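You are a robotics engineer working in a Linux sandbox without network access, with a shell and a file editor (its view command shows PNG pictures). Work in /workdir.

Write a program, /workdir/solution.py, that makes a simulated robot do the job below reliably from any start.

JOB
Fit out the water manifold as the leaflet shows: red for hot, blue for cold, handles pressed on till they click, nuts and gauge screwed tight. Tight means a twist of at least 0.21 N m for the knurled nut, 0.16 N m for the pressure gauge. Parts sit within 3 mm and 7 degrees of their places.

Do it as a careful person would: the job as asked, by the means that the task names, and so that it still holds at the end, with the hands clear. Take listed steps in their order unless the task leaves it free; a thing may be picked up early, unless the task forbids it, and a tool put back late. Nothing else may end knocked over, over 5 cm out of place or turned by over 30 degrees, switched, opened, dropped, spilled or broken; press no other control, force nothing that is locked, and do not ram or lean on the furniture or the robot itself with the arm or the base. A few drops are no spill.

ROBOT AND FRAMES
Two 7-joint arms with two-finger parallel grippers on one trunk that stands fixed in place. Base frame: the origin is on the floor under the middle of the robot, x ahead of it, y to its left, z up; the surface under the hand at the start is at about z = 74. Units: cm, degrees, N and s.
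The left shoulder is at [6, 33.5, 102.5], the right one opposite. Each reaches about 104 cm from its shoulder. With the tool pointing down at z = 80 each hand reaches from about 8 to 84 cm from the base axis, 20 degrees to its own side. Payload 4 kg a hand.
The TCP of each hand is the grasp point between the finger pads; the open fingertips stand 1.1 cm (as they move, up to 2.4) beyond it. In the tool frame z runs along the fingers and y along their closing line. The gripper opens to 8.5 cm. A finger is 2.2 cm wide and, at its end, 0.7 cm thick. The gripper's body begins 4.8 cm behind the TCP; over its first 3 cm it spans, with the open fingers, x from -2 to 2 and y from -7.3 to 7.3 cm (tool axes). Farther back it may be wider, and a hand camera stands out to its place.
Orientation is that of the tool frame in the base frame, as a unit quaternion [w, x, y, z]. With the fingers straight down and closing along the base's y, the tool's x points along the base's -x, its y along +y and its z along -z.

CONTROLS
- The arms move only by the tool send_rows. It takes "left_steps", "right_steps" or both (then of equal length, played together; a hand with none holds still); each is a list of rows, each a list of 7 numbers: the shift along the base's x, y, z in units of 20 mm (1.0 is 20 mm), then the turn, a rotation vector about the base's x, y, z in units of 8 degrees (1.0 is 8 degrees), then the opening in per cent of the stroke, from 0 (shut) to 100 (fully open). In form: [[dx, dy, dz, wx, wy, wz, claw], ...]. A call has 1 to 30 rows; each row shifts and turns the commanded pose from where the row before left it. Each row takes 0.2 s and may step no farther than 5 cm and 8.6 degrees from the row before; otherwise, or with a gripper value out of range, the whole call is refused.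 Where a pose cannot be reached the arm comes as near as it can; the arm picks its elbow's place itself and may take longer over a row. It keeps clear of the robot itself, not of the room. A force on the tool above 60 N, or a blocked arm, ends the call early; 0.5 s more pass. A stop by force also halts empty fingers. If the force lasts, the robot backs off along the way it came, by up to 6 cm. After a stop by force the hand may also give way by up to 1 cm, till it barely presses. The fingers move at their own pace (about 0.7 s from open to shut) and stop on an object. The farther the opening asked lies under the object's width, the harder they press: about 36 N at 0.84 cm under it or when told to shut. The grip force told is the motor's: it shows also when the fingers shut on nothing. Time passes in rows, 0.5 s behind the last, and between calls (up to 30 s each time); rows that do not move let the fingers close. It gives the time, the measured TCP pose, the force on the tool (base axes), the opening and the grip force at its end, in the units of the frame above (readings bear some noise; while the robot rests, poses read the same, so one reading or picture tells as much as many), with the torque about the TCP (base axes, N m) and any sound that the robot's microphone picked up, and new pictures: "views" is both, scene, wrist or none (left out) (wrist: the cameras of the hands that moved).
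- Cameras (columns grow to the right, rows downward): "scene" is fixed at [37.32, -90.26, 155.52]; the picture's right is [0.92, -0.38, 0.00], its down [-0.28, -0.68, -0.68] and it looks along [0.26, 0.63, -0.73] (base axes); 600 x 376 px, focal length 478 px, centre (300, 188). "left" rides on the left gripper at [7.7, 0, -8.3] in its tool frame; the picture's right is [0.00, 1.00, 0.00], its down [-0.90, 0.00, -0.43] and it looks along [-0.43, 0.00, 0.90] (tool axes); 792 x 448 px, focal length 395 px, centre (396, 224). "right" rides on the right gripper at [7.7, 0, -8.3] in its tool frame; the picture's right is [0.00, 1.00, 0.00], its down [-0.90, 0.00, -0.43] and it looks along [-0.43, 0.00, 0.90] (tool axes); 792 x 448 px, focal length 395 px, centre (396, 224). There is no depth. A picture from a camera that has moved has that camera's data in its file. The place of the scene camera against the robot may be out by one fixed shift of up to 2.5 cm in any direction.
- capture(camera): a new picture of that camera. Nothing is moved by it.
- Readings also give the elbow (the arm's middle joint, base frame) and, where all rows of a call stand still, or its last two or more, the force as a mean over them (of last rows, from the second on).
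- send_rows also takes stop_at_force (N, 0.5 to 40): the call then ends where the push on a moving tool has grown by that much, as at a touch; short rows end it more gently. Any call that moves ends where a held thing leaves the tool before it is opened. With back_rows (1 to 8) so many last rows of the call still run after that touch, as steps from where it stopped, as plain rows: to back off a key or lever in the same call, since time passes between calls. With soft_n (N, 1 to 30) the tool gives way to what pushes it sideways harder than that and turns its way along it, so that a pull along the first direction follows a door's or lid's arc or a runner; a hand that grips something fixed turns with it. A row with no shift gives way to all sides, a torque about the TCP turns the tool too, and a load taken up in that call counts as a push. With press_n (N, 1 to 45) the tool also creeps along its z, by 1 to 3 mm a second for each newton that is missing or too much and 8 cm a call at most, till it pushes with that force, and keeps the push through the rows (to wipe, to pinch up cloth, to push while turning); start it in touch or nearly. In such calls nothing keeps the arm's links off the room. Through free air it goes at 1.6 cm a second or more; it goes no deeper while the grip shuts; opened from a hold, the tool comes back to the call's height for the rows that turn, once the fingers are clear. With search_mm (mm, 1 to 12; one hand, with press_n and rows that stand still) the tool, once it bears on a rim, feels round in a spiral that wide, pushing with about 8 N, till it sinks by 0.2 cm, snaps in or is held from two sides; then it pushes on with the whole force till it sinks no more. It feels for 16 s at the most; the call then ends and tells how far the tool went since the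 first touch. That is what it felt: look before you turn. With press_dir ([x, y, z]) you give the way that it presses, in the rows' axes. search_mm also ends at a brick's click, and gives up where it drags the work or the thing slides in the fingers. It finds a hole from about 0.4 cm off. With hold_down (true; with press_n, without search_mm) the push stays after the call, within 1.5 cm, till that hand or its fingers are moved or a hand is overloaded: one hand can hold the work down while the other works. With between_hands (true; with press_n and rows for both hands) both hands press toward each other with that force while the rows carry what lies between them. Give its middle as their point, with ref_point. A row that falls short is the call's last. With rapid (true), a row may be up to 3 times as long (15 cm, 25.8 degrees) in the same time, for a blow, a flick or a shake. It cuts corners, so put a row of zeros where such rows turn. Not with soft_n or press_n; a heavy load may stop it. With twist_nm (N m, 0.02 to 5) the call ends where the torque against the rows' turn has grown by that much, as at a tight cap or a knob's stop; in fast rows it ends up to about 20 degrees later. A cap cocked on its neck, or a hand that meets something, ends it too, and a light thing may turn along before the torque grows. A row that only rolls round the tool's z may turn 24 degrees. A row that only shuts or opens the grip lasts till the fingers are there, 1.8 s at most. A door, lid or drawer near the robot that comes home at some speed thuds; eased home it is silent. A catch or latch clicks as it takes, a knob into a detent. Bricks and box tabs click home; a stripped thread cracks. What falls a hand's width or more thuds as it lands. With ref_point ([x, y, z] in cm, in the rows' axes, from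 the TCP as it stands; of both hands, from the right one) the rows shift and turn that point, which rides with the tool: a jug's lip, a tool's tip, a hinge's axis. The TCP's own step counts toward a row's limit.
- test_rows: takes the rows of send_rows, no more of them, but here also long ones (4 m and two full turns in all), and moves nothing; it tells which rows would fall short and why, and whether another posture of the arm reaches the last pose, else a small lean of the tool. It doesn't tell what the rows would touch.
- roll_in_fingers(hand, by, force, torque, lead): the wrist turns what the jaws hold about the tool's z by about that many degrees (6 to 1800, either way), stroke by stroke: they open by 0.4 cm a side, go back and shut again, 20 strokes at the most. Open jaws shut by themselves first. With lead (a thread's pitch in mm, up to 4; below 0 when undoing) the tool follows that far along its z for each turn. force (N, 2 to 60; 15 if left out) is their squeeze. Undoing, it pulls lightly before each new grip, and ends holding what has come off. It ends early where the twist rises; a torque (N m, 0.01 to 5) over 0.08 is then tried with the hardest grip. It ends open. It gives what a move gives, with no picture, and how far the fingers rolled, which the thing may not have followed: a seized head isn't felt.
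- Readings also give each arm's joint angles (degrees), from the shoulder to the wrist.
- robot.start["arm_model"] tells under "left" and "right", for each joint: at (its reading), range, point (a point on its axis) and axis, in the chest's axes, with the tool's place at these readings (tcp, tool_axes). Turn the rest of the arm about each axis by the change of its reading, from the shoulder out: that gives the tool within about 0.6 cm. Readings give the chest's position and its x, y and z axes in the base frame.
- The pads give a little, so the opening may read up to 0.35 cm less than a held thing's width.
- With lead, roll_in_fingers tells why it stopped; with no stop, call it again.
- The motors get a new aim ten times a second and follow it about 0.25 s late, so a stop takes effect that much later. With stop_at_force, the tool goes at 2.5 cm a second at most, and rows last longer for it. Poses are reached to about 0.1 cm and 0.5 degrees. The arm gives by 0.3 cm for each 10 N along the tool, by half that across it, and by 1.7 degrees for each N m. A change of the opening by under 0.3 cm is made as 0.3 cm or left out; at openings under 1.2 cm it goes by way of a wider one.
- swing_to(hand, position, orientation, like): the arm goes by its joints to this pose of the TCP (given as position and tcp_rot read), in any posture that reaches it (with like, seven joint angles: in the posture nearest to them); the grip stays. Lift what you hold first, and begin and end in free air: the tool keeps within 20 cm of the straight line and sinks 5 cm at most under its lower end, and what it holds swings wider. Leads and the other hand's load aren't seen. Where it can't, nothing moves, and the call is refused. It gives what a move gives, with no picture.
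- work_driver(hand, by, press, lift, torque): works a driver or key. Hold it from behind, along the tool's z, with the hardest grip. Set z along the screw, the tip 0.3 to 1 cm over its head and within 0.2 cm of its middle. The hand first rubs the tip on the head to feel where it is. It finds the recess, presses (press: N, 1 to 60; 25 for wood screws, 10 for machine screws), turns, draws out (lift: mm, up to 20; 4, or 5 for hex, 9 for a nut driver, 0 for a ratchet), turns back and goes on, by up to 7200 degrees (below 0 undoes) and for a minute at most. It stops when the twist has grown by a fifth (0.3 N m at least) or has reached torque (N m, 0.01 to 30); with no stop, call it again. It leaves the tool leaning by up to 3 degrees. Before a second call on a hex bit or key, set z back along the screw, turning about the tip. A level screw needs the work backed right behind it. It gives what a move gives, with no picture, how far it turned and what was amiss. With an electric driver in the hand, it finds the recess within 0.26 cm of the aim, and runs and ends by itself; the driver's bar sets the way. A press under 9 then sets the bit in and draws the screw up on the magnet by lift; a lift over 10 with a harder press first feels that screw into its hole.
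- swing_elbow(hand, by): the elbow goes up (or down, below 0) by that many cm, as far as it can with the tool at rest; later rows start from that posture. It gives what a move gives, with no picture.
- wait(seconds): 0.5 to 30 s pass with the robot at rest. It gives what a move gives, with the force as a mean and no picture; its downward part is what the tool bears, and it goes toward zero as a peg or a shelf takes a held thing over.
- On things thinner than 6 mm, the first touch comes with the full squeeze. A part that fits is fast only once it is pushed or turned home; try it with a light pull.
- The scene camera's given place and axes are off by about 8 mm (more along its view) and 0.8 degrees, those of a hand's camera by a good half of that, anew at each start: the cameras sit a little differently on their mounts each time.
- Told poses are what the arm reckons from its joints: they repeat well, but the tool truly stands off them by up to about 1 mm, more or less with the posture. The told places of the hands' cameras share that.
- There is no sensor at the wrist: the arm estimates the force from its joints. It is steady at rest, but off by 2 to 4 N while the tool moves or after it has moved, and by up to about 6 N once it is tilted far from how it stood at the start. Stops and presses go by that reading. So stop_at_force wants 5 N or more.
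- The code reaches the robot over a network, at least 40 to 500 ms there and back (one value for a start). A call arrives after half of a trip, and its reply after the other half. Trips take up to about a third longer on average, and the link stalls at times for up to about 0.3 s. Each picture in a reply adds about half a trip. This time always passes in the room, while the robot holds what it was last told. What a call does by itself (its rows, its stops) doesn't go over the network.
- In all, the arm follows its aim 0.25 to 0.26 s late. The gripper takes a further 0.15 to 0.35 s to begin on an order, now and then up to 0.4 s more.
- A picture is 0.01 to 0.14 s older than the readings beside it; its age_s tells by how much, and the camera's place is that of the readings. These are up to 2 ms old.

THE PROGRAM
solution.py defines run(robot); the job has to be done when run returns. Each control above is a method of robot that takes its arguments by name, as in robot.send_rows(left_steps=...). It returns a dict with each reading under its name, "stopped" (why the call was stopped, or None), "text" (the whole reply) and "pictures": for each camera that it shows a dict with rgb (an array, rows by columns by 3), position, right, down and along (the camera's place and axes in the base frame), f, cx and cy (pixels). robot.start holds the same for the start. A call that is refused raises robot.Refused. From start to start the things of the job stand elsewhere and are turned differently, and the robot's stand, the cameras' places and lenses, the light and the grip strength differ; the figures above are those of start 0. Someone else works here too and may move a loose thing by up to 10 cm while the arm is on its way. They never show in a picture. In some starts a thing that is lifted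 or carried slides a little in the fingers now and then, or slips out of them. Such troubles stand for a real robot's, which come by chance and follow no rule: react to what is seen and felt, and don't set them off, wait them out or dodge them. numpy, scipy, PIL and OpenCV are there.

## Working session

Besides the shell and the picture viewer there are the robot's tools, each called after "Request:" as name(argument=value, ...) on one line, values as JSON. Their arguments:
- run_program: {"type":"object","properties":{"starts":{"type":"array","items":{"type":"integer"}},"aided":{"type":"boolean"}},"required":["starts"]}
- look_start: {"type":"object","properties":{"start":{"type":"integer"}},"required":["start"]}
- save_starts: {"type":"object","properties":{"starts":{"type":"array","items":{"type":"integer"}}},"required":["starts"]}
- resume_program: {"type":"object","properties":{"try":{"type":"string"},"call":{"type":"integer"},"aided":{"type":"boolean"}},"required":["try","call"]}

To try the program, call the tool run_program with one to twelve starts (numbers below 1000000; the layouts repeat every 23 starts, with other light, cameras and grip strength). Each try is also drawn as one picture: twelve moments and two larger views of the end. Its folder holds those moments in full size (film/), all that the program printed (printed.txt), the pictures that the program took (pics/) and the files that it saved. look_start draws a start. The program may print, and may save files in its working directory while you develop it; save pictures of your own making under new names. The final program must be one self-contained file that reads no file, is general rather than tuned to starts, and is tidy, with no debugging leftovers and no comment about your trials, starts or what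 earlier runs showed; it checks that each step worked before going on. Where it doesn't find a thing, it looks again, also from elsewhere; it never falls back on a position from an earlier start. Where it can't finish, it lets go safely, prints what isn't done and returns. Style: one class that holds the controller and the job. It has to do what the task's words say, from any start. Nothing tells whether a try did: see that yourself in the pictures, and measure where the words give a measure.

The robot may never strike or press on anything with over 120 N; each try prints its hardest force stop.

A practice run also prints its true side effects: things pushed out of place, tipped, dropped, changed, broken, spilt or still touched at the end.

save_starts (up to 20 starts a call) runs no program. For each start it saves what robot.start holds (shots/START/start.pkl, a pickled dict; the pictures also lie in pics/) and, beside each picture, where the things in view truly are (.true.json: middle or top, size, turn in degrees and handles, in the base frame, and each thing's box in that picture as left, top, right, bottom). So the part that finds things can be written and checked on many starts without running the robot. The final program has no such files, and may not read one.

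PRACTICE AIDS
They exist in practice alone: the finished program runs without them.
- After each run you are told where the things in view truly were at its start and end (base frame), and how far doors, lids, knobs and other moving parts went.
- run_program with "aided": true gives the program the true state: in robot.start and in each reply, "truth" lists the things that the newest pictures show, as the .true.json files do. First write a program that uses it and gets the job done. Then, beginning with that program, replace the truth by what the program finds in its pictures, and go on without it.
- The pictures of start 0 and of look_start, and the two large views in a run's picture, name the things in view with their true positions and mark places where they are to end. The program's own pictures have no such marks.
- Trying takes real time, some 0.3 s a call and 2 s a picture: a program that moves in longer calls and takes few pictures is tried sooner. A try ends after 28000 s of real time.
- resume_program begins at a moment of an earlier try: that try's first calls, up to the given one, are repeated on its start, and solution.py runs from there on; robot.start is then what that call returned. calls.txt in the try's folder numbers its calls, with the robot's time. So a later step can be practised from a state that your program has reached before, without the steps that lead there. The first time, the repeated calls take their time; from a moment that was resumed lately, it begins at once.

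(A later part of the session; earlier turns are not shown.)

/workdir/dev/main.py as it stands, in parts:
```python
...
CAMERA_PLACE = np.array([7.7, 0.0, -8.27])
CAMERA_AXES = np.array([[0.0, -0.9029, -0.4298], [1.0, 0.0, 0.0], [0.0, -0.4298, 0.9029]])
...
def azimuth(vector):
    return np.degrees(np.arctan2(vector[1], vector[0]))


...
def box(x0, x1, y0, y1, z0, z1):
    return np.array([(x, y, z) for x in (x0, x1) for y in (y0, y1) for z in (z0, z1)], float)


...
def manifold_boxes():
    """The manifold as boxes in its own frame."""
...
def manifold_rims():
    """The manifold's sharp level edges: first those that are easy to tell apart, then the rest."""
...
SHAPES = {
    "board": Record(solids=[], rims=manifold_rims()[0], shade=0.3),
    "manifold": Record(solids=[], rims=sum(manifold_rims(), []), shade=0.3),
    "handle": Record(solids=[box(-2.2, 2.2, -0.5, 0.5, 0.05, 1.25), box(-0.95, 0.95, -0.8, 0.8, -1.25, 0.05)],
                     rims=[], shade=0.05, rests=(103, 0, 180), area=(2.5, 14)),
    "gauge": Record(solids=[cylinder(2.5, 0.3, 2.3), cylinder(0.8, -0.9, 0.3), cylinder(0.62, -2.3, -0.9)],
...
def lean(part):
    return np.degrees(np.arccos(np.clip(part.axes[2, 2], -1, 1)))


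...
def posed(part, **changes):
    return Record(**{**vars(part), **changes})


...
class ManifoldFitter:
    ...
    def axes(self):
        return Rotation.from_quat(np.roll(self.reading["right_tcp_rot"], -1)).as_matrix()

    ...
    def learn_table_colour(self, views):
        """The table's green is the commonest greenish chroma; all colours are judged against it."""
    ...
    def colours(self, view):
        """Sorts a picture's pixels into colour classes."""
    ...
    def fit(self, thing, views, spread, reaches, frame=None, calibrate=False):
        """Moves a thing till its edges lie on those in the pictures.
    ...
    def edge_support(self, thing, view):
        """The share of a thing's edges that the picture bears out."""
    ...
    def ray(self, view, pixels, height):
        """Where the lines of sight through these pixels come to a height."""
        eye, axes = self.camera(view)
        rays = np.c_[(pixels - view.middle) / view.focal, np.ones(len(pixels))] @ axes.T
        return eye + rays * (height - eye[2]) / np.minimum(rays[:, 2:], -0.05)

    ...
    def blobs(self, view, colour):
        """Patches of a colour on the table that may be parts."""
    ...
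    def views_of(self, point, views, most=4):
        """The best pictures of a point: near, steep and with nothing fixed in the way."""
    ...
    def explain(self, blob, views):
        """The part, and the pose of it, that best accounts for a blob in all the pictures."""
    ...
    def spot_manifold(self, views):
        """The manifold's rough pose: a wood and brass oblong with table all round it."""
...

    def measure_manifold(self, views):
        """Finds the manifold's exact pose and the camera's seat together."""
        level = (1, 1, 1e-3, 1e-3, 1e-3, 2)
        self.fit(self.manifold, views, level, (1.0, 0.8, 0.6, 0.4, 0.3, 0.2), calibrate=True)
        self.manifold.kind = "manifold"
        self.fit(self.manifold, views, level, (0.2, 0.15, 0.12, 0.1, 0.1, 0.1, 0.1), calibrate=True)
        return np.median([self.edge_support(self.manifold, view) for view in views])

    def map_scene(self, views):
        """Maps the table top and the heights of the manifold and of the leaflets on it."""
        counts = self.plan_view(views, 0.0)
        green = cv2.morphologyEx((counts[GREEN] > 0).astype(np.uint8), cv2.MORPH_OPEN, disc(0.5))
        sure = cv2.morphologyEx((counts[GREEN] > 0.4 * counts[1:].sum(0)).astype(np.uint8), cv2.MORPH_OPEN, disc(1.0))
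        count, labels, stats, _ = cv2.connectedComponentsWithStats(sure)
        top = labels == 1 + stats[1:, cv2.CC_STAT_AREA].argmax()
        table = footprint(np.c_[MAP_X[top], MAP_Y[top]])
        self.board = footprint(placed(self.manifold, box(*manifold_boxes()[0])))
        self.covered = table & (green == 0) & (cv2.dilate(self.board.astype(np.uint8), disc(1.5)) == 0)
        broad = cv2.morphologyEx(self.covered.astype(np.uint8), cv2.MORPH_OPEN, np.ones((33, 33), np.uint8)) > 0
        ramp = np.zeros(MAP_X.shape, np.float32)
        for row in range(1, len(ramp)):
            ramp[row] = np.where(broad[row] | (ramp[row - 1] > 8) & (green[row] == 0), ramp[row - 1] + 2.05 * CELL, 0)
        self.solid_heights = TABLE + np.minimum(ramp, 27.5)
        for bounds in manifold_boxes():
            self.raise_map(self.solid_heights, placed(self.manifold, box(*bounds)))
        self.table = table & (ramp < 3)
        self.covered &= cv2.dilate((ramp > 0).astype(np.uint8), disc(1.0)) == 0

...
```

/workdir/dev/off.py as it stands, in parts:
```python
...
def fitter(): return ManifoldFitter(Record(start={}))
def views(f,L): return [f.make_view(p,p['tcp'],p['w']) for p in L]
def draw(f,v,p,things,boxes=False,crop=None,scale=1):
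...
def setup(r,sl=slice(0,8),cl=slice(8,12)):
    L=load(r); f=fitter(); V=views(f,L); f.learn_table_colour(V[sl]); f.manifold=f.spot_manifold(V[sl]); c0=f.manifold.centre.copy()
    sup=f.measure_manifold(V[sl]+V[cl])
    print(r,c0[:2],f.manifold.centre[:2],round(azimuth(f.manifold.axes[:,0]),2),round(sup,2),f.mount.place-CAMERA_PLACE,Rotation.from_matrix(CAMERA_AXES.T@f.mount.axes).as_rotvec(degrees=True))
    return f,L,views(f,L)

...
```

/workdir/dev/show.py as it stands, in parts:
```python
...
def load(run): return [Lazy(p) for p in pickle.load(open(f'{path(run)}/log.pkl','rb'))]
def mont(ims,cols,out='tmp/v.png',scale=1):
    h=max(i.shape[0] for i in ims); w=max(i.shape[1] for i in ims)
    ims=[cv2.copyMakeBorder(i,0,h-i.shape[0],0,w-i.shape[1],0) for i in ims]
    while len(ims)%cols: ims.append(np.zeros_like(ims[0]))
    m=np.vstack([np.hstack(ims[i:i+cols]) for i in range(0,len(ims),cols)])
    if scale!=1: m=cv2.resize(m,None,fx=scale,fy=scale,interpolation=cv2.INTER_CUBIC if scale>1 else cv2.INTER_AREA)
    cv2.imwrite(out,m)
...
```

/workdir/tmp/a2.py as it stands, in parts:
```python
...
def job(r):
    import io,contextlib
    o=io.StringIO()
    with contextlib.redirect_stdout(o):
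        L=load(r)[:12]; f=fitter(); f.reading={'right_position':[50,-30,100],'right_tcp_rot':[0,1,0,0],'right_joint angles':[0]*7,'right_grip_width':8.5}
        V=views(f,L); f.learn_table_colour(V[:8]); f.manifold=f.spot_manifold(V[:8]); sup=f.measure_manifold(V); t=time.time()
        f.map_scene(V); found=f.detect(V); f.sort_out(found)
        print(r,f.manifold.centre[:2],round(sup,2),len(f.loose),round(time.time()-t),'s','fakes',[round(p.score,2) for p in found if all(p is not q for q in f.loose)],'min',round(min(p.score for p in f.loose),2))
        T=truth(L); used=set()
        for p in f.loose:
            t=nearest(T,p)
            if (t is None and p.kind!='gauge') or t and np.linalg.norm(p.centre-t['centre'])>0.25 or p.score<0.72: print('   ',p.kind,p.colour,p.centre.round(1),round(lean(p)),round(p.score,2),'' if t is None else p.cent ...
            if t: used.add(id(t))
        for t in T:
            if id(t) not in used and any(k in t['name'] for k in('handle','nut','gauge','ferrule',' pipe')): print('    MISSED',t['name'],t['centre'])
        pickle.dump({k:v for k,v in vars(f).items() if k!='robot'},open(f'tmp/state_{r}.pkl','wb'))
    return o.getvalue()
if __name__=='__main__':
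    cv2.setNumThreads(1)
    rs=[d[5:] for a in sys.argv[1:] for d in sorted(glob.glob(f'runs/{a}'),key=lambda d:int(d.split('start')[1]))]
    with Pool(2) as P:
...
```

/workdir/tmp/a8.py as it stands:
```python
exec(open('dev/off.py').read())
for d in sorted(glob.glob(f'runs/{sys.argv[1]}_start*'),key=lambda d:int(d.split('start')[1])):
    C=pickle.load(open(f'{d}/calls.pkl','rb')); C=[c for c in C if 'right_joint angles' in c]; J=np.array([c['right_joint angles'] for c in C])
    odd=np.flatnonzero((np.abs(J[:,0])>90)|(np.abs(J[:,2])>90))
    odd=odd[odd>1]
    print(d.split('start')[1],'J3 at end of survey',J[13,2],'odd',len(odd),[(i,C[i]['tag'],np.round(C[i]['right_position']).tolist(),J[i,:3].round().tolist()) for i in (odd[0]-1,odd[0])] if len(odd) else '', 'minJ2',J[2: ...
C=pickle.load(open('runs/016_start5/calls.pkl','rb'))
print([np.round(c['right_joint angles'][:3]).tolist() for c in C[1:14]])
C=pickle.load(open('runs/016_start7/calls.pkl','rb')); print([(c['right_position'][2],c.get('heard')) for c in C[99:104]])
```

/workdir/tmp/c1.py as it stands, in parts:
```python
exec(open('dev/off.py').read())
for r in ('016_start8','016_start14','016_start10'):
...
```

```bash
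cd /workdir && time python tmp/a2.py '018_*' 2>&1 | cut -c1-170; python - <<'E'
import pickle,glob
s=pickle.load(open(sorted(glob.glob('/workdir/shots/*/start.pkl'))[0],'rb'))
m=s['arm_model']['right']
print({k:(v if k!='joints' else [j['range'] for j in v]) for k,v in m.items()} if isinstance(m,dict) else m)
E
```

```text
018_start12 [ 57.53 -23.51] 0.79 17 5 s fakes [0.7, 0.53, 0.6, np.float64(0.6), 0.57, 0.6] min 0.7
    gauge plain [65.2 25.9 76.3] 0 0.7 
018_start13 [ 57.4  -18.23] 0.55 17 5 s fakes [0.6, 0.59, 0.65, 0.58] min 0.65
    nut plain [43.5 10.4 75.2] 0 0.9 [-0.31  0.32 -0.  ]
    handle red [ 47.5 -36.7  74.8] 103 0.87 [-0.04  0.3  -0.01]
    pipe blue [65.3  9.  78.1] 0 0.85 [-0.16  0.26  0.  ]
    handle red [ 71.4 -41.9  74.8] 103 0.8 [ 0.1   0.39 -0.01]
    pipe blue [55.4  8.9 78.1] 0 0.77 [-0.13  0.24 -0.  ]
    ferrule brass [ 49.4 -13.6  74.5] 0 0.77 [-0.19  0.16  0.  ]
    nut plain [76.   7.3 75.2] 0 0.72 [-0.17  0.33  0.  ]
    ferrule brass [ 75.8 -27.8  74.5] 0 0.71 [-0.11  0.32 -0.  ]
    handle blue [ 58.7 -36.8  74.8] 103 0.71 [-0.01  0.22 -0.01]
    nut plain [74.9 -1.1 75.2] 0 0.67 [-0.09  0.21  0.  ]
    ferrule brass [ 81.8 -42.7  74.5] 0 0.65 [0.01 0.33 0.  ]
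    gauge plain [ 76.  -13.8  76.3] 0 0.65 [-0.06  0.15  0.  ]
018_start15 [ 57.63 -18.48] 0.77 17 4 s fakes [0.6, np.float64(0.61), 0.5, 0.6, 0.67] min 0.75
018_start16 [ 57.39 -23.5 ] 0.72 16 6 s fakes [0.51, 0.59, 0.56, 0.6, 0.58, 0.53, 0.6] min 0.68
    gauge plain [ 71.8 -23.8  76.3] 0 0.68 
    MISSED ferrule [40.6, -31.7, 74.5]
018_start17 [ 62.54 -18.46] 0.78 17 4 s fakes [0.56, np.float64(0.62), 0.56, 0.59, 0.63, 0.67] min 0.69
    gauge plain [84.4 10.4 76.3] 0 0.69 
018_start18 [ 57.51 -13.64] 0.75 17 4 s fakes [0.57, 0.61, 0.53] min 0.71
    pipe red [50.6 13.3 78.1] 0 0.82 [ 0.15 -0.37 -0.  ]
    gauge plain [54.6 18.2 76.3] 0 0.71 
018_start19 [ 62.73 -23.38] 0.43 11 5 s fakes [0.55, 0.61, 0.61, 0.58, 0.64, 0.62, 0.52, 0.64, 0.58, 0.52, 0.61, 0.61] min 0.65
    nut plain [85.4 10.6 75.2] 0 0.87 [0.47 0.22 0.  ]
    handle red [ 59.9 -46.6  74.8] 103 0.71 [ 0.25 -0.23 -0.01]
    handle red [ 74.3 -44.   74.8] 103 0.67 [ 0.2  -0.01 -0.01]
    pipe blue [60.8  3.8 78.1] 0 0.66 [0.34 0.15 0.  ]
    nut plain [ 44.4 -20.6  75.2] 0 0.65 [0.34 0.03 0.  ]
    ferrule brass [ 39.6 -37.2  74.5] 0 0.65 [-0.12  0.12 -0.  ]
    ferrule brass [ 51.3 -41.2  75.1] 90 0.65 [ 0.24 -0.13  0.59]
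    MISSED ferrule [70.7, -53.4, 74.5]
    MISSED ferrule [50.3, -33.7, 74.5]
    MISSED knurled nut [48.4, -28.3, 75.2]
    MISSED blue valve handle [52.0, -20.0, 74.8]
    MISSED knurled nut [81.4, -31.5, 75.2]
    MISSED blue valve handle [81.0, -40.1, 74.8]
018_start20 [ 57.44 -23.27] 0.76 17 5 s fakes [0.51, 0.6, 0.6, 0.6, 0.52, 0.57, 0.53, 0.51] min 0.64
    handle red [ 73.4 -41.   74.8] 103 0.87 [ 0.08  0.26 -0.01]
    nut plain [67.3 10.2 75.2] 0 0.85 [-0.19  0.21  0.  ]
    nut plain [38.6  3.5 75.2] 0 0.81 [-0.22  0.28 -0.  ]
    pipe blue [65.4  3.9 78.1] 0 0.72 [-0.15  0.19 -0.  ]
    pipe blue [55.4  3.9 78.1] 0 0.7 [-0.14  0.21 -0.  ]
    handle red [ 51.3 -17.1  74.8] 103 0.68 [-0.23  0.08 -0.01]
    ferrule brass [ 42.6 -33.2  74.5] 0 0.67 [-0.01  0.06 -0.  ]
    handle blue [ 46.7 -39.4  74.8] 103 0.66 [ 0.1  -0.03 -0.01]
    nut plain [ 49.2 -32.4  75.2] 0 0.64 [0.17 0.05 0.  ]
018_start21 [ 57.69 -13.46] 0.78 16 4 s fakes [0.6, 0.61, 0.71, 0.51] min 0.72
    nut plain [ 74.8 -11.   75.2] 0 0.77 [0.23 0.11 0.  ]
    nut plain [75.6 -2.2 75.2] 0 0.76 [ 0.34 -0.01  0.  ]
018_start22 [ 57.75 -19.21] 0.36 7 7 s fakes [0.56, 0.59, 0.52, 0.51, 0.56, 0.55, 0.55, 0.55, 0.51, 0.52, 0.65, 0.6, 0.54, 0.57, 0.52, 0.59] min 0.65
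    pipe red [61.   8.6 78.1] 0 0.88 [ 0.54 -0.12 -0.  ]
    handle red [ 69.7 -10.3  77. ] 0 0.75 
    nut plain [79.2 13.4 75.2] 0 0.66 [0.51 0.19 0.  ]
    nut plain [56.  30.9 75.6] 90 0.65 
    nut plain [73.7 32.3 75.6] 90 0.65 
    MISSED red pipe [50.5, 8.7, 78.1]
    MISSED ferrule [75.6, -16.0, 74.5]
    MISSED ferrule [76.5, -22.7, 74.5]
    MISSED ferrule [51.9, -41.0, 74.5]
    MISSED blue pipe [55.5, 8.7, 78.1]
    MISSED ferrule [45.4, -23.8, 74.5]
    MISSED knurled nut [42.5, -9.7, 75.2]
    MISSED red valve handle [88.2, -43.7, 74.8]
    MISSED red valve handle [61.8, -43.7, 74.8]
    MISSED knurled nut [33.1, -3.4, 75.2]
    MISSED blue valve handle [47.0, -32.5, 74.8]
    MISSED knurled nut [39.5, -18.7, 75.2]
    MISSED blue valve handle [57.9, -49.8, 74.8]
{'at': [-2.06, 3.4, 27.56, 105.85, -1.68, 71.13, -150.0], 'range': [[-175.0, 175.0], [-126.0, 126.0], [-175.0, 175.0], [2.0, 145.0], [-175.0, 175.0], [-117.0, 117.0], [-175.0, 175.0]], 'point': [[6.0, -33.0, -12.84], [5.98, -33.54, 0.0], [7.21, -34.22, 21.0], [8.77, -33.71, 41.98], [26.14, -43.05, 35.23], [34.82, -48.07, 31.81], [34.84, -48.05, 15.06]], 'axis': [[0.0, 0.0, 1.0], [0.0359, 0.9994, 0.0], [-0.0593, 0.0021, -0.9982], [0.4934, 0.8694, -0.0274], [-0.8186, 0.4748, 0.3232], [0.5018, 0.865, 0.0002], [-0.0004, 0.0, 1.0]], 'slides': [False, False, False, False, False, False, False], 'tcp': [34.84, -48.05, 0.86], 'tool_axes': [[-1.0, 0.002, -0.0004], [0.002, 1.0, 0.0], [0.0004, 0.0, -1.0]]}
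real	0m34.949s
user	1m5.442s
sys	0m0.230s
```

```bash
cd /workdir && cat > tmp/c2.py <<'E'
exec(open('dev/off.py').read())
for r in sys.argv[1:]:
    f,L,V=setup(r)
    print('  ',[round(f.edge_support(f.manifold,v),2) for v in V], L[0]['f'], [round(p['age_s'],2) for p in L] if 'age_s' in L[0] else list(L[0]))
ims=[draw(f,V[i],L[i],[f.manifold],crop=(f.manifold.centre+[5,0,3],18,440),scale=2) for i in (1,6,8,9,10,11)]
mont(ims,3)
E
python tmp/c2.py 018_start13 018_start19 018_start20 018_start18 018_start22
```

```text
018_start13 [ 57.5  -17.75] [ 57.4  -18.23] 0.2 0.55 [-0.44  0.53  0.34] [ 0.13 -0.05 -0.08]
   [np.float32(0.27), np.float32(0.13), 0.0, np.float32(0.73), np.float32(0.62), np.float32(0.69), np.float32(0.65), np.float32(0.75), np.float32(0.41), np.float32(0.57), np.float32(0.53), np.float32(0.52)] 394.8 [0.04, 0.05, 0.03, 0.05, 0.03, 0.05, 0.05, 0.03, 0.03, 0.05, 0.03, 0.04]
018_start19 [ 63.  -23.5] [ 62.73 -23.38] -0.0 0.43 [-0.48 -0.11  0.23] [ 0.11 -0.06  0.  ]
   [np.float32(0.19), np.float32(0.63), np.float32(0.8), np.float32(0.35), np.float32(0.65), np.float32(0.5), np.float32(0.5), np.float32(0.19), np.float32(0.38), np.float32(0.49), np.float32(0.35), np.float32(0.27)] 394.8 [0.05, 0.04, 0.03, 0.05, 0.05, 0.03, 0.04, 0.04, 0.05, 0.02, 0.03, 0.03]
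018_start20 [ 57.5  -22.75] [ 57.44 -23.27] 0.27 0.76 [-0.01  0.38  0.04] [-0.22  0.31 -0.17]
   [np.float32(0.88), np.float32(0.8), np.float32(0.91), np.float32(0.67), np.float32(0.51), np.float32(0.75), np.float32(0.8), np.float32(0.82), np.float32(0.28), np.float32(0.78), np.float32(0.27), np.float32(0.47)] 394.8 [0.13, 0.12, 0.12, 0.1, 0.11, 0.13, 0.1, 0.11, 0.11, 0.12, 0.1, 0.12]
018_start18 [ 57.5  -13.75] [ 57.51 -13.64] -0.15 0.75 [-0.36 -0.29 -0.21] [0.43 0.44 0.33]
   [np.float32(0.78), np.float32(0.91), 0.0, np.float32(0.84), np.float32(0.66), np.float32(0.74), np.float32(0.74), np.float32(0.8), np.float32(0.82), np.float32(0.73), np.float32(0.77), np.float32(0.73)] 394.8 [0.07, 0.09, 0.07, 0.09, 0.08, 0.08, 0.09, 0.07, 0.1, 0.07, 0.06, 0.08]
018_start22 [ 58.   -19.25] [ 57.75 -19.21] 0.1 0.36 [-0.14  0.2  -0.1 ] [ 0.01 -0.3  -0.2 ]
   [np.float32(0.41), np.float32(0.63), 0.0, np.float32(0.57), np.float32(0.32), np.float32(0.41), np.float32(0.34), np.float32(0.27), np.float32(0.32), np.float32(0.38), np.float32(0.42), np.float32(0.3)] 394.8 [0.04, 0.03, 0.04, 0.02, 0.03, 0.03, 0.05, 0.04, 0.02, 0.04, 0.04, 0.04]
```

View /workdir/tmp/v.png

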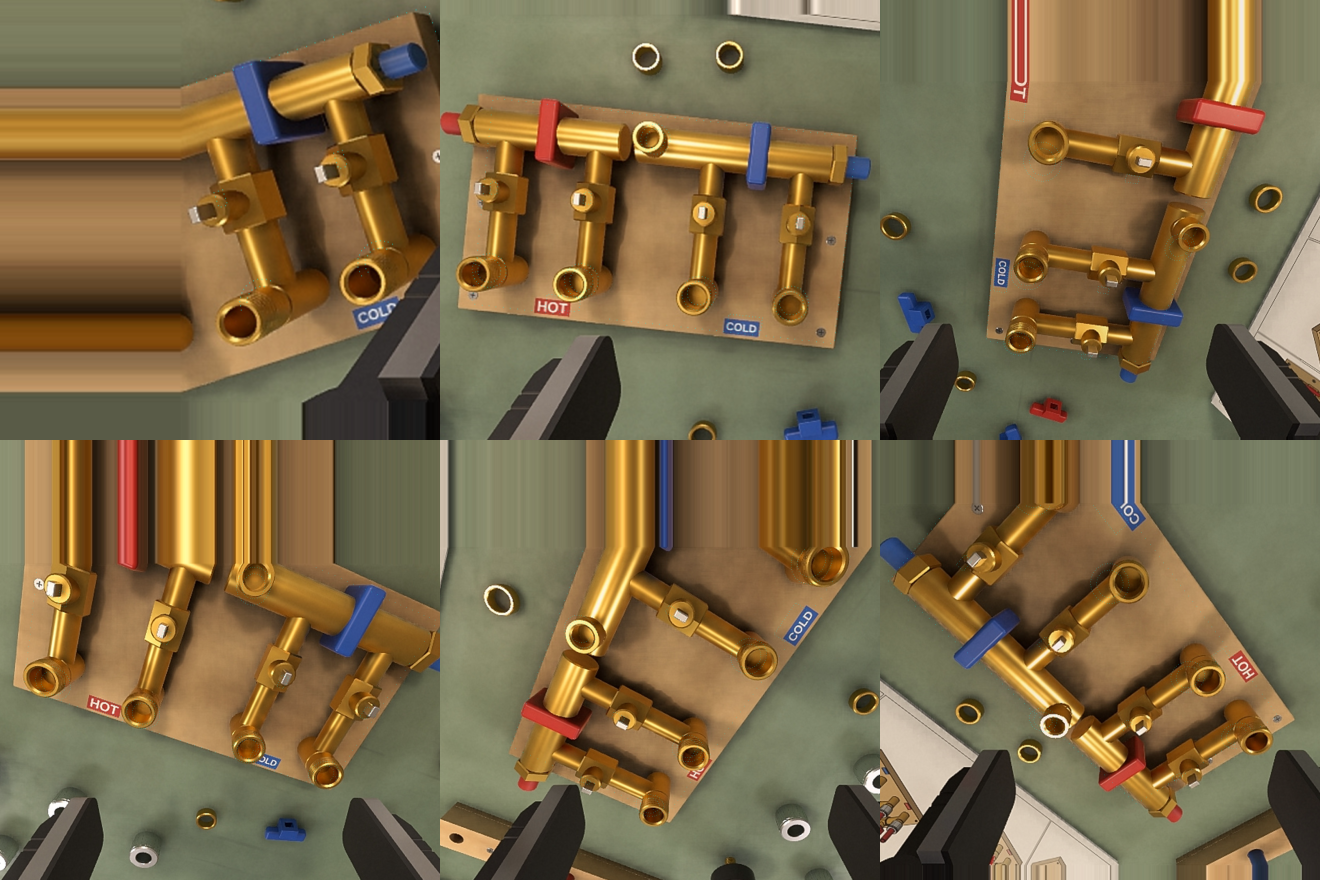

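```bash
cd /workdir && cat > tmp/c3.py <<'E'
exec(open('dev/off.py').read())
from multiprocessing import Pool
RUNS=[d[5:] for a in ('013_*','016_*','018_*') for d in glob.glob(f'runs/{a}')]; RUNS.sort(key=lambda d:int(d.split('start')[1]))
level=(1,1,1e-3,1e-3,1e-3,2)
SHAPES['slab']=Record(solids=[box(*manifold_boxes()[0])],rims=[],shade=0.0)
SHAPES['slab2']=Record(solids=[box(*manifold_boxes()[0])],rims=manifold_rims()[0][1:],shade=0.05)
def A(f,V): f.measure_manifold(V)
def B(f,V):
    f.manifold.kind='slab'; f.fit(f.manifold,V,level,(1.5,1.2,1.0,1.0,0.8,0.6,0.5,0.4,0.3),calibrate=True)
    f.manifold.kind='board'; f.fit(f.manifold,V,level,(0.4,0.3,0.2,0.2),calibrate=True)
    f.manifold.kind='manifold'; f.fit(f.manifold,V,level,(0.2,0.15,0.12,0.1,0.1,0.1,0.1),calibrate=True)
def C(f,V):
    f.manifold.kind='slab2'; f.fit(f.manifold,V,level,(1.5,1.2,1.0,1.0,0.8,0.6,0.5,0.4,0.3,0.3,.2),calibrate=True)
    f.manifold.kind='manifold'; f.fit(f.manifold,V,level,(0.25,0.2,0.2,0.15,0.15,0.12,0.1,0.1,0.1,0.1),calibrate=True)
def job(r):
    L=load(r)[:12]; f=fitter(); V=views(f,L); f.learn_table_colour(V[:8]); m=f.spot_manifold(V[:8]); out=f'{r[4:]:8}'
    for fn in (A,B,C):
        f.manifold=posed(m); f.mount=Record(place=CAMERA_PLACE.copy(),axes=CAMERA_AXES.copy()); fn(f,V)
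        c=f.manifold.centre; e=(c[:2]-[57.5,-18.5]+2.5)%5-2.5
        S=[f.edge_support(f.manifold,v) for v in V]
        out+=f' | {e[0]:5.2f} {e[1]:5.2f} y{azimuth(f.manifold.axes[:,0]):5.2f} s{np.median(S):.2f} {min(S[8:]):.2f}'
    return out+f' {f.mount.place-CAMERA_PLACE}'
if __name__=='__main__':
    cv2.setNumThreads(1)
    with Pool(2) as P:
        for s in P.imap(job,RUNS): print(s)
E
python tmp/c3.py
```

```text
start0   | -0.01 -0.03 y-0.03 s0.78 0.73 | -0.01 -0.03 y-0.02 s0.78 0.73 | -0.01 -0.03 y-0.03 s0.77 0.72 [ 0.07  0.28 -0.3 ]
start1   |  0.03  0.04 y 0.02 s0.78 0.74 |  0.03  0.04 y 0.02 s0.78 0.75 |  0.03  0.04 y 0.02 s0.78 0.74 [ 0.13  0.22 -0.12]
start2   | -0.09 -0.01 y-0.02 s0.79 0.70 | -0.09 -0.01 y-0.02 s0.79 0.70 | -0.09 -0.01 y-0.02 s0.78 0.71 [-0.14 -0.18 -0.46]
start3   | -0.02  0.05 y 0.07 s0.77 0.75 | -0.02  0.05 y 0.07 s0.77 0.76 | -0.02  0.05 y 0.07 s0.77 0.75 [-0.18  0.04 -0.2 ]
start4   | -0.01  0.02 y 0.05 s0.79 0.66 | -0.01  0.02 y 0.04 s0.79 0.67 | -0.01  0.02 y 0.04 s0.79 0.65 [-0.64  0.27  0.69]
start5   |  0.01  0.01 y 0.03 s0.78 0.71 |  0.01  0.01 y 0.03 s0.78 0.72 |  0.01  0.01 y 0.03 s0.78 0.72 [ 0.08  0.34 -0.45]
start6   | -0.04  0.01 y 0.04 s0.77 0.74 | -0.04  0.01 y 0.03 s0.77 0.74 | -0.04  0.01 y 0.03 s0.77 0.74 [-0.42  0.18 -0.21]
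start7   |  0.01  0.02 y 0.04 s0.79 0.70 |  0.01  0.02 y 0.04 s0.79 0.69 |  0.01  0.02 y 0.04 s0.79 0.69 [ 0.27 -0.11 -0.63]
start8   | -0.03 -0.01 y-0.03 s0.72 0.72 | -0.03 -0.01 y-0.02 s0.72 0.73 | -0.03 -0.01 y-0.02 s0.73 0.73 [-0.56  0.01  0.38]
start9   |  0.03  0.05 y 0.00 s0.78 0.75 |  0.03  0.05 y 0.00 s0.78 0.76 |  0.03  0.05 y 0.00 s0.78 0.76 [-0.07 -0.29 -0.85]
start10  | -0.00  0.01 y 0.06 s0.77 0.73 | -0.00  0.01 y 0.05 s0.77 0.72 | -0.00  0.01 y 0.06 s0.77 0.74 [-0.21  0.22 -0.16]
start11  |  0.02  0.03 y 0.07 s0.82 0.73 |  0.02  0.03 y 0.07 s0.81 0.72 |  0.02  0.03 y 0.07 s0.81 0.73 [-0.1   0.32 -0.09]
start12  |  0.03 -0.01 y-0.02 s0.79 0.71 |  0.03 -0.01 y-0.02 s0.79 0.71 |  0.03 -0.01 y-0.02 s0.79 0.72 [ 0.13 -0.24  0.11]
start13  | -0.10  0.27 y 0.20 s0.55 0.41 | -0.07  0.14 y 0.19 s0.78 0.67 | -0.07  0.14 y 0.19 s0.78 0.68 [-0.38  0.29  0.49]
start14  |  0.12 -0.01 y 0.01 s0.78 0.72 |  0.12 -0.01 y 0.01 s0.77 0.73 |  0.12 -0.01 y 0.01 s0.78 0.73 [ 0.35 -0.   -0.68]
start15  |  0.13  0.02 y 0.06 s0.77 0.75 |  0.13  0.02 y 0.06 s0.77 0.74 |  0.13  0.02 y 0.06 s0.77 0.75 [ 0.09 -0.11  0.33]
start16  | -0.11  0.00 y 0.04 s0.72 0.70 | -0.11  0.00 y 0.03 s0.71 0.69 | -0.10  0.00 y 0.03 s0.71 0.70 [-0.08 -0.21 -0.78]
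start17  |  0.04  0.04 y-0.02 s0.78 0.70 |  0.04  0.04 y-0.02 s0.78 0.71 |  0.04  0.04 y-0.02 s0.78 0.71 [ 0.12 -0.18  0.12]
start18  |  0.01 -0.14 y-0.15 s0.75 0.72 |  0.01 -0.14 y-0.15 s0.75 0.73 |  0.01 -0.14 y-0.15 s0.75 0.73 [-0.36 -0.3  -0.21]
start19  |  0.23  0.12 y-0.00 s0.43 0.28 | -0.02  0.03 y 0.03 s0.77 0.77 | -0.02  0.03 y 0.03 s0.77 0.77 [-0.88 -0.09  0.6 ]
start20  | -0.06  0.23 y 0.27 s0.76 0.27 | -0.08  0.01 y 0.04 s0.79 0.69 | -0.08  0.01 y 0.04 s0.78 0.70 [-0.16  0.53  0.04]
start21  |  0.19  0.04 y 0.05 s0.78 0.71 |  0.19  0.04 y 0.05 s0.77 0.72 |  0.19  0.04 y 0.05 s0.78 0.71 [0.38 0.17 0.23]
start22  |  0.25 -0.71 y 0.10 s0.36 0.30 |  0.01 -0.07 y-0.09 s0.77 0.74 | -0.02 -0.14 y-0.09 s0.56 0.58 [-0.41 -0.39  0.96]
```

```bash
cd /workdir && python - <<'E'
import re
s=open('dev/main.py').read()
s=s.replace('''    "board": Record(solids=[], rims=manifold_rims()[0], shade=0.3),''','''    "slab": Record(solids=[box(*manifold_boxes()[0])], rims=[], shade=0.0),
    "board": Record(solids=[], rims=manifold_rims()[0], shade=0.3),''')
old=s[s.index('    def measure_manifold'):s.index('    def map_scene')]
new='''    def measure_manifold(self, views):
        """Finds the manifold's exact pose and the camera's seat together; returns how well they fit."""
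        for _ in range(3):
            for self.manifold.kind, reaches in (("slab", (1.5, 1.2, 1.0, 1.0, 0.8, 0.6, 0.5, 0.4, 0.3)),
                                                ("board", (0.4, 0.3, 0.2, 0.2)),
                                                ("manifold", (0.2, 0.15, 0.12, 0.1, 0.1, 0.1, 0.1))):
                self.fit(self.manifold, views, (1, 1, 1e-3, 1e-3, 1e-3, 2), reaches, calibrate=True)
            support = np.median([self.edge_support(self.manifold, view) for view in views[-4:]])
            if support > 0.65:
                break
        return support

'''
s=s.replace(old,new)
open('dev/main.py','w').write(s)
E
python tmp/a2.py '013_*' '016_*' '018_*' 2>&1 | grep -v '^   [a-z ]* \(pipe\|nut\|ferrule\|handle\).* 0\.[789]' | cut -c1-150 | sed 's/np.float64//g'
cat > tmp/c4.py <<'E'
exec(open('dev/off.py').read())
RUNS=[d[5:] for a in ('013_*','016_*','018_*') for d in glob.glob(f'runs/{a}')]; RUNS.sort(key=lambda d:int(d.split('start')[1]))
def state(r):
    f=fitter(); vars(f).update(pickle.load(open(f'tmp/state_{r}.pkl','rb'))); return f
if __name__=='__main__':
  ims=[]
  for r in RUNS:
    f=state(r); L=load(r)[:12]; V=views(f,L)
    g=[p for p in f.loose if p.kind=='gauge']
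    c=g[0].centre if g else np.array([73.5,19.5,76.4])
    v=f.views_of(c,V)[0]; i=[k for k in range(12) if V[k] is v][0]
    im=draw(f,v,L[i],g,crop=(c,4.5,190),scale=2)
    cv2.putText(im,r.split('start')[1]+(f' l{lean(g[0]):.0f} {g[0].score:.2f}' if g else ' none'),(3,14),0,0.5,(0,255,255),1); ims.append(im)
  mont(ims,6)
E
python tmp/c4.py
```

```text
013_start1 [ 57.53 -23.46] 0.76 16 4 s fakes [0.62, 0.59, 0.67, 0.56, 0.6, 0.57, (0.7), 0.55] min 0.74
    MISSED red valve handle [87.9, -49.5, 74.8]
016_start0 [ 62.49 -28.53] 0.79 17 6 s fakes [0.65, 0.52, 0.63, (0.57), (0.59), 0.52, 0.57, 0.51, 0.62, 0.68, 0.52] min 0.74
016_start2 [ 57.41 -23.51] 0.77 17 5 s fakes [0.54, 0.61, 0.62, 0.6, 0.52, 0.54, 0.63] min 0.78
016_start3 [ 62.48 -18.45] 0.77 17 5 s fakes [(0.6), (0.6), 0.58, 0.53] min 0.78
016_start4 [ 57.49 -23.48] 0.74 17 5 s fakes [0.51, 0.61, (0.62), 0.63, 0.51, 0.55] min 0.76
016_start5 [ 62.51 -23.49] 0.77 17 5 s fakes [0.56, 0.53, 0.63, 0.62, 0.61, (0.6), 0.52, 0.62] min 0.79
016_start6 [ 62.46 -18.49] 0.75 17 5 s fakes [0.63, (0.55), 0.51, 0.69, 0.56] min 0.75
016_start7 [ 57.51 -13.48] 0.77 17 4 s fakes [(0.6), 0.58, 0.57, 0.52] min 0.66
    handle blue [ 72.9 -41.   74.8] 103 0.66 [-0.1  -0.57 -0.01]
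016_start8 [ 67.47 -28.51] 0.75 17 5 s fakes [0.64, 0.51, 0.63, 0.56, 0.57, 0.58] min 0.66
    ferrule brass [ 81.8 -46.3  74.5] 0 0.69 [ 0.03  0.02 -0.  ]
    ferrule brass [ 55.5 -48.8  75.1] 90 0.66 [ 0.06 -0.07  0.59]
016_start9 [ 62.53 -23.45] 0.78 17 5 s fakes [0.51, 0.63, 0.62, (0.59), 0.56, 0.57] min 0.76
016_start10 [ 62.5  -23.49] 0.79 17 3 s fakes [0.5, 0.58, 0.62, 0.63, (0.61), 0.51, 0.62] min 0.65
    gauge plain [78.3 18.9 75.9] 52 0.65 
016_start11 [ 57.52 -23.47] 0.77 17 4 s fakes [0.51, 0.63, (0.62), 0.63, 0.52, 0.6] min 0.81
016_start14 [ 57.62 -23.51] 0.77 17 4 s fakes [0.5, 0.64, 0.62, 0.52, 0.59, 0.65, 0.52, 0.52] min 0.75
018_start12 [ 57.53 -23.51] 0.78 17 4 s fakes [0.52, 0.6, 0.61, 0.54, 0.6, (0.69)] min 0.7
    gauge plain [ 73.8 -14.   76.3] 0 0.7 
018_start13 [ 57.43 -18.36] 0.74 17 4 s fakes [(0.58), 0.55, 0.58, 0.66, 0.57] min 0.73
018_start15 [ 57.63 -18.48] 0.77 17 4 s fakes [0.58, (0.61), 0.51, 0.59, 0.67] min 0.74
018_start16 [ 57.39 -23.5 ] 0.74 16 5 s fakes [0.51, 0.58, 0.56, 0.59, 0.58, 0.53, 0.58] min 0.69
    gauge plain [ 71.8 -23.8  76.3] 0 0.69 
    MISSED ferrule [40.6, -31.7, 74.5]
018_start17 [ 62.54 -18.46] 0.79 17 4 s fakes [0.57, (0.62), 0.6, 0.6, 0.61, 0.65] min 0.69
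    gauge plain [84.4 10.4 76.3] 0 0.69 
018_start18 [ 57.51 -13.64] 0.75 17 3 s fakes [(0.56), 0.62, 0.52] min 0.71
    gauge plain [54.6 18.2 76.3] 0 0.71 
018_start19 [ 62.48 -23.47] 0.79 17 4 s fakes [0.6, 0.62, 0.53, 0.62, 0.59, 0.51] min 0.77
018_start20 [ 57.42 -23.49] 0.78 17 5 s fakes [0.51, 0.6, (0.59), (0.59), 0.52, 0.55, 0.53] min 0.75
018_start21 [ 57.69 -13.46] 0.77 16 5 s fakes [0.59, 0.62, 0.71] min 0.72
    MISSED ferrule [75.8, -26.6, 74.5]
018_start22 [ 57.51 -18.57] 0.77 17 5 s fakes [(0.59), 0.59, 0.55, 0.6] min 0.7
```

View /workdir/tmp/v.png

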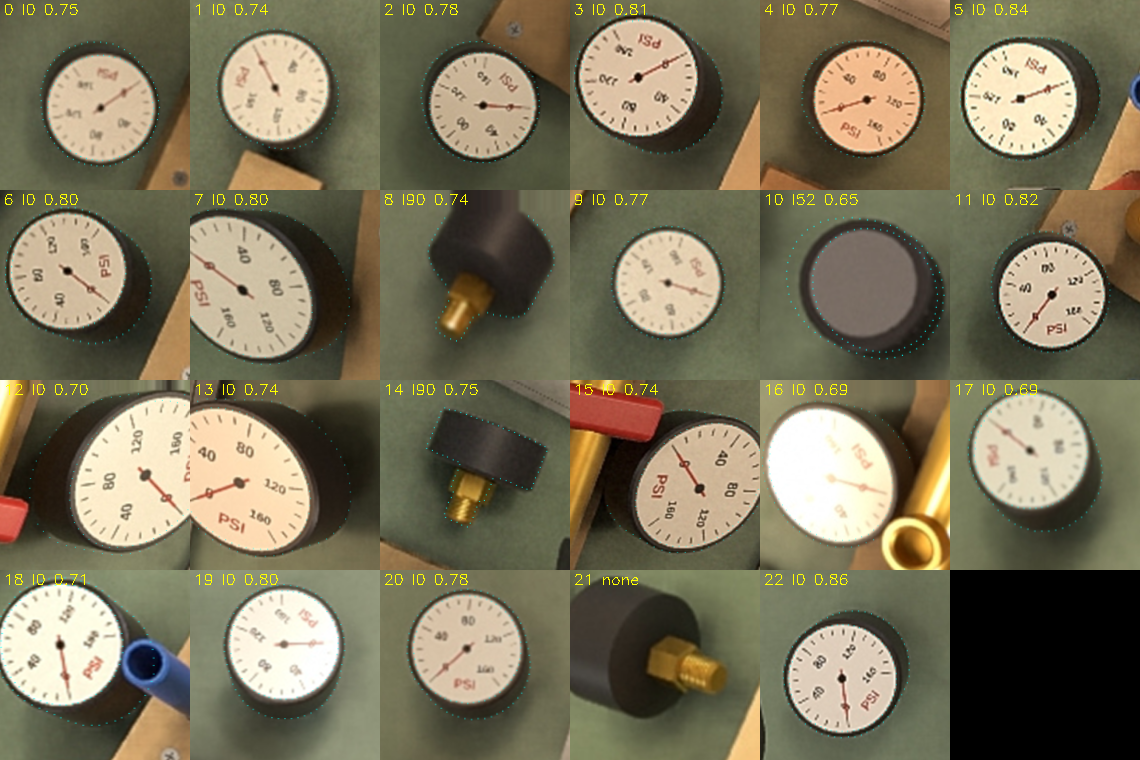

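```bash
cd /workdir && cat > tmp/c5.py <<'E'
exec(open('tmp/c4.py').read().split("if __name__")[0])
ims=[]
for r,c,col in (('016_start10',(46.5,4,76),'plain'),('018_start21',(73.5,19.5,76.4),'plain'),('018_start16',(40.6,-31.7,74.5),'brass'),('018_start21',(75.8,-26.6,74.5),'brass'),('013_start1',(87.9,-49.5,74.8),'red'),('016_start7',(73,-40.4,74.8),'blue'),('016_start8',(55.4,-48.7,74.5),'brass')):
    f=state(r); L=load(r)[:12]; V=views(f,L); c=np.array(c)
    vs=f.views_of(c,V); got=[]
    for v in V:
        for b in f.blobs(v,col):
            if np.linalg.norm(f.ray(v,b.pixels.mean(0)[None],c[2])[0]-c)<2.5:
                p=f.explain(b,V); got.append((b.rank,p))
    print(r,len(vs),[(round(k),p and (p.kind,(p.centre-c).round(1).tolist(),round(lean(p)),round(float(p.score),2))) for k,p in sorted(got,key=lambda g:g[0])][:4])
    ps=[p for _,p in sorted(got,key=lambda g:g[0]) if p][:1]
    for k in range(3):
        if k>=len(vs): ims+= [np.zeros((150,150,3),np.uint8)]*2; continue
        v=vs[k]; i=[j for j in range(12) if V[j] is v][0]
        ims.append(draw(f,v,L[i],ps,crop=(c,4.5 if col=='plain' else 3.5,150),scale=3))
        ims.append(draw(f,v,dict(rgb=PAL[f.colours(v)][:,:,::-1]),[],crop=(c,4.5 if col=='plain' else 3.5,150)))
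mont(ims,6)
E
python tmp/c5.py
```

```text
016_start10 2 [(67, ('gauge', [-0.0, -0.0, 0.3], 0, 0.61)), (77, ('gauge', [-0.0, 1.0, -0.1], 52, 0.51)), (98, ('nut', [0.1, -0.9, -0.8], 0, 0.5))]
018_start21 1 [(50, ('nut', [-0.1, 2.6, -0.8], 90, 0.41))]
018_start16 3 [(43, ('ferrule', [-0.2, -0.0, 0.0], 0, 0.79)), (44, ('ferrule', [-0.2, -0.0, 0.0], 0, 0.78)), (53, ('ferrule', [-0.2, -0.0, 0.0], 0, 0.79)), (71, ('ferrule', [0.4, 0.2, 0.6], 90, 0.66))]
018_start21 4 [(34, ('ferrule', [0.2, 0.0, 0.0], 0, 0.74)), (38, ('ferrule', [0.3, 0.0, 0.0], 0, 0.76)), (42, ('ferrule', [0.3, 0.0, 0.0], 0, 0.76)), (48, ('ferrule', [0.2, -0.0, 0.0], 0, 0.74))]
013_start1 2 [(36, ('handle', [0.1, 0.1, -0.0], 103, 0.62)), (45, ('pipe', [-1.4, -0.7, 0.0], 90, 0.2))]
016_start7 4 [(41, ('handle', [-0.0, -0.0, -0.0], 103, 0.92)), (42, ('handle', [-0.0, -0.0, -0.0], 103, 0.91)), (69, ('handle', [-0.0, -0.0, -0.0], 103, 0.92)), (69, ('handle', [-0.2, -0.9, -0.0], 103, 0.49))]
016_start8 2 [(33, ('ferrule', [0.1, -0.1, 0.6], 90, 0.66)), (38, ('ferrule', [0.1, -0.0, 0.0], 0, 0.74)), (88, ('ferrule', [-0.0, 0.6, 0.6], 90, 0.46))]
```

View /workdir/tmp/v.png

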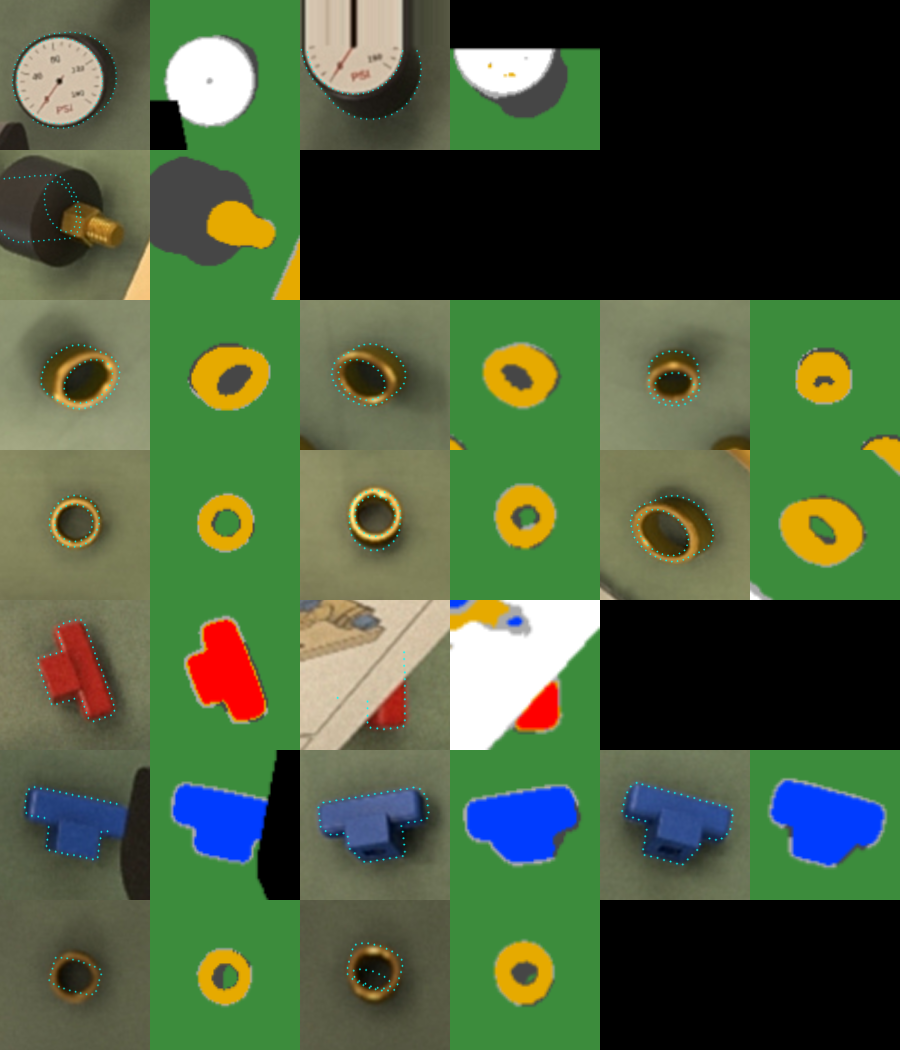

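```bash
cd /workdir && cat > tmp/c6.py <<'E'
import glob,re,pickle,collections,numpy as np
R=collections.defaultdict(list); texts=collections.Counter()
for d in glob.glob('runs/016_start*'):
    C=pickle.load(open(d+'/calls.pkl','rb')); z=None
    for l in open(d+'/notes.txt'):
        m=re.search(r'<fit (\w+).*-> \[\s*(\S+)\s+(\S+)\s+([\d.]+)\s*\]',l)
        if m: kind,z=m[1],float(m[4]); c0=int(l[1:].split()[0])
        m=re.search(r'put_on  => (\w+) \| tcp \[\s*(\S+)\s+(\S+)\s+([\d.]+)',l)
        if m:
            c1=int(l[1:].split()[0]); s=[c for c in C[c0:c1] if 'search_mm' in c['kw']]
            R[kind].append(f"{float(m[4])-z:.2f}"+('s' if s else '')+('F' if m[1]=='False' else ''))
            for c in s:
                texts[kind,re.sub(r'[\d.]+','#',(c['stopped'] or '').split('):')[-1].split(';')[0]),c.get('heard')]+=1; ex=c
for k,v in R.items(): print(k,' '.join(sorted(v,key=lambda x:float(x.rstrip('sF')))))
for k,v in texts.items(): print(k,v)
print({k:v for k,v in ex.items() if not k.startswith('right_')})
E
python tmp/c6.py; python tmp/a8.py 2>&1 | cut -c1-200 | head -20
```

```text
handle -0.09s -0.08s -0.07 -0.06s -0.06s -0.06s -0.06s -0.05s -0.05s -0.05s -0.04s -0.04s -0.03s -0.03 -0.03s -0.03s -0.03s -0.03s -0.02s -0.02 -0.02s -0.01s -0.01s -0.01s -0.01s 0.00s 0.00s 0.00s 0.02s 0.02s 0.03s 0.04 0.04s 0.06s 0.06s 0.12s 0.13s 0.13s 0.21sF 0.27
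gauge -0.13s -0.12s -0.10 -0.08 -0.06 -0.06 -0.05s -0.05s -0.01s
pipe -0.15 -0.12 -0.12 -0.12 -0.11 -0.11 -0.10 -0.08 -0.08 -0.07 -0.07 -0.06s -0.06 -0.06 -0.06 -0.06 -0.05s -0.05 -0.05 -0.04 -0.04 -0.04 -0.04 -0.04 -0.03 -0.03s -0.02 -0.02 -0.02 -0.02 -0.02 -0.01s -0.01 -0.01 -0.01 0.00 0.00 0.01 0.01 0.01 0.02 0.02 0.02 0.03 0.04 0.05 0.06
ferrule -0.09s -0.07 -0.06s -0.06 -0.04 -0.04 -0.04 -0.03 -0.03 -0.02 -0.02 -0.01 -0.01 -0.01 -0.01 0.00 0.00s 0.00 0.00 0.01 0.01 0.01 0.01 0.01 0.02 0.03 0.04 0.04 0.04 0.05 0.05 0.05 0.05 0.06 0.07 0.07 0.07 0.07 0.07 0.08 0.09 0.10 0.10 0.11 0.12 0.13
nut -0.09 -0.06 -0.04 -0.02 -0.02 -0.01 -0.01 -0.01 -0.01 -0.01 -0.01 0.00 0.00 0.00 0.00 0.01 0.01 0.02 0.02 0.02 0.02 0.03 0.03 0.03 0.04 0.04 0.04 0.04 0.04 0.05 0.05 0.05 0.05 0.05 0.06 0.06 0.06 0.07 0.08 0.08 0.09 0.12 0.14 0.16 0.27 0.31
('handle', ' it sank and bears again, or is held from two sides', None) 4
('handle', ' it sank and bears again, or is held from two sides', 'snap') 31
('gauge', ' it sank and bears again, or is held from two sides', None) 1
('pipe', '', None) 3
('gauge', '', None) 4
('ferrule', '', None) 1
('pipe', ' it sank and bears again, or is held from two sides', None) 1
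('ferrule', ' it sank and bears again, or is held from two sides', None) 2
{'name': 'send_rows', 'tag': 'press', 'kw': {'right_steps': 4, 'views': 'none', 'press_n': 10, 'press_dir': [0, 0, -1], 'search_mm': 5}, 'stopped': 'stopped in row 4 (right hand): it sank and bears again, or is held from two sides; the commanded pose is now the measured one', 'time': 739.9, "right joints allow a turn about the tool's z of": [200.0, -220.0], 'the right tool went since the first touch': [-0.23, 0.08, -5.15], 'stopped in row 4 (right hand)': 'it sank and bears again, or is held from two sides; the commanded pose is now the measured one', 'truth': [{'name': 'red pipe', 'centre': [62.6, -12.7, 82.2], 'size': [1.6, 1.6, 7.0], 'yaw': -166.0, 'tilt': 0, 'foot_top_z': [78.7, 85.7]}, {'name': 'ferrule', 'centre': [62.6, -12.7, 81.0], 'size': [2.1, 2.2, 1.0], 'yaw': 43.0, 'tilt': 0, 'foot_top_z': [80.5, 81.5]}, {'name': 'red pipe', 'centre': [62.5, -19.2, 82.2], 'size': [1.6, 1.6, 7.0], 'yaw': -85.0, 'tilt': 2, 'foot_top_z': [78.7, 85.8]}, {'name': 'ferrule', 'centre': [46.0, -35.9, 74.5], 'size': [2.1, 2.2, 1.0], 'yaw': 7.0, 'tilt': 0, 'foot_top_z': [74.0, 75.0]}, {'name': 'blue pipe', 'centre': [62.5, -34.3, 82.2], 'size': [1.6, 1.6, 7.0], 'yaw': -90.0, 'tilt': 0, 'foot_top_z': [78.7, 85.7]}, {'name': 'ferrule', 'centre': [79.9, -13.3, 74.5], 'size': [2.1, 2.2, 1.0], 'yaw': -170.0, 'tilt': 0, 'foot_top_z': [74.0, 75.0]}, {'name': 'blue pipe', 'centre': [62.5, -27.7, 82.2], 'size': [1.6, 1.6, 7.0], 'yaw': -90.0, 'tilt': 0, 'foot_top_z': [78.7, 85.7]}, {'name': 'ferrule', 'centre': [62.5, -19.2, 81.0], 'size': [2.1, 2.2, 1.0], 'yaw': -161.0, 'tilt': 2, 'foot_top_z': [80.5, 81.6]}, {'name': 'knurled nut', 'centre': [41.2, -7.8, 75.2], 'size': [3.1, 3.1, 2.4], 'yaw': 55.0, 'tilt': 0, 'foot_top_z':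 [74.0, 76.4]}, {'name': 'red valve handle', 'centre': [68.3, -19.3, 81.3], 'size': [1.6, 4.4, 2.5], 'yaw': -90.0, 'tilt': 0, 'foot_top_z': [80.0, 82.5]}, {'name': 'knurled nut', 'centre': [49.3, 3.3, 75.2], 'size': [3.1, 3.1, 2.4], 'yaw': -23.0, 'tilt': 0, 'foot_top_z': [74.0, 76.4]}, {'name': 'red valve handle', 'centre': [68.3, -12.7, 81.3], 'size': [1.6, 4.4, 2.5], 'yaw': -90.0, 'tilt': 0, 'foot_top_z': [80.0, 82.5]}, {'name': 'knurled nut', 'centre': [67.9, 10.7, 75.2], 'size': [3.1, 3.1, 2.4], 'yaw': -118.0, 'tilt': 0, 'foot_top_z': [74.0, 76.4]}, {'name': 'blue valve handle', 'centre': [68.3, -34.3, 81.3], 'size': [1.6, 4.4, 2.5], 'yaw': 90.0, 'tilt': 0, 'foot_top_z': [80.0, 82.5]}, {'name': 'knurled nut', 'centre': [79.1, -4.7, 75.2], 'size': [3.1, 3.1, 2.4], 'yaw': 100.0, 'tilt': 0, 'foot_top_z': [74.0, 76.4]}, {'name': 'blue valve handle', 'centre': [68.3, -27.7, 81.3], 'size': [1.6, 4.4, 2.5], 'yaw': -90.0, 'tilt': 0, 'foot_top_z': [80.0, 82.5]}]}
Traceback (most recent call last):
  File "/workdir/tmp/a8.py", line 2, in <module>
    for d in sorted(glob.glob(f'runs/{sys.argv[1]}_start*'),key=lambda d:int(d.split('start')[1])):
                                      ~~~~~~~~^^^
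IndexError: list index out of range
```

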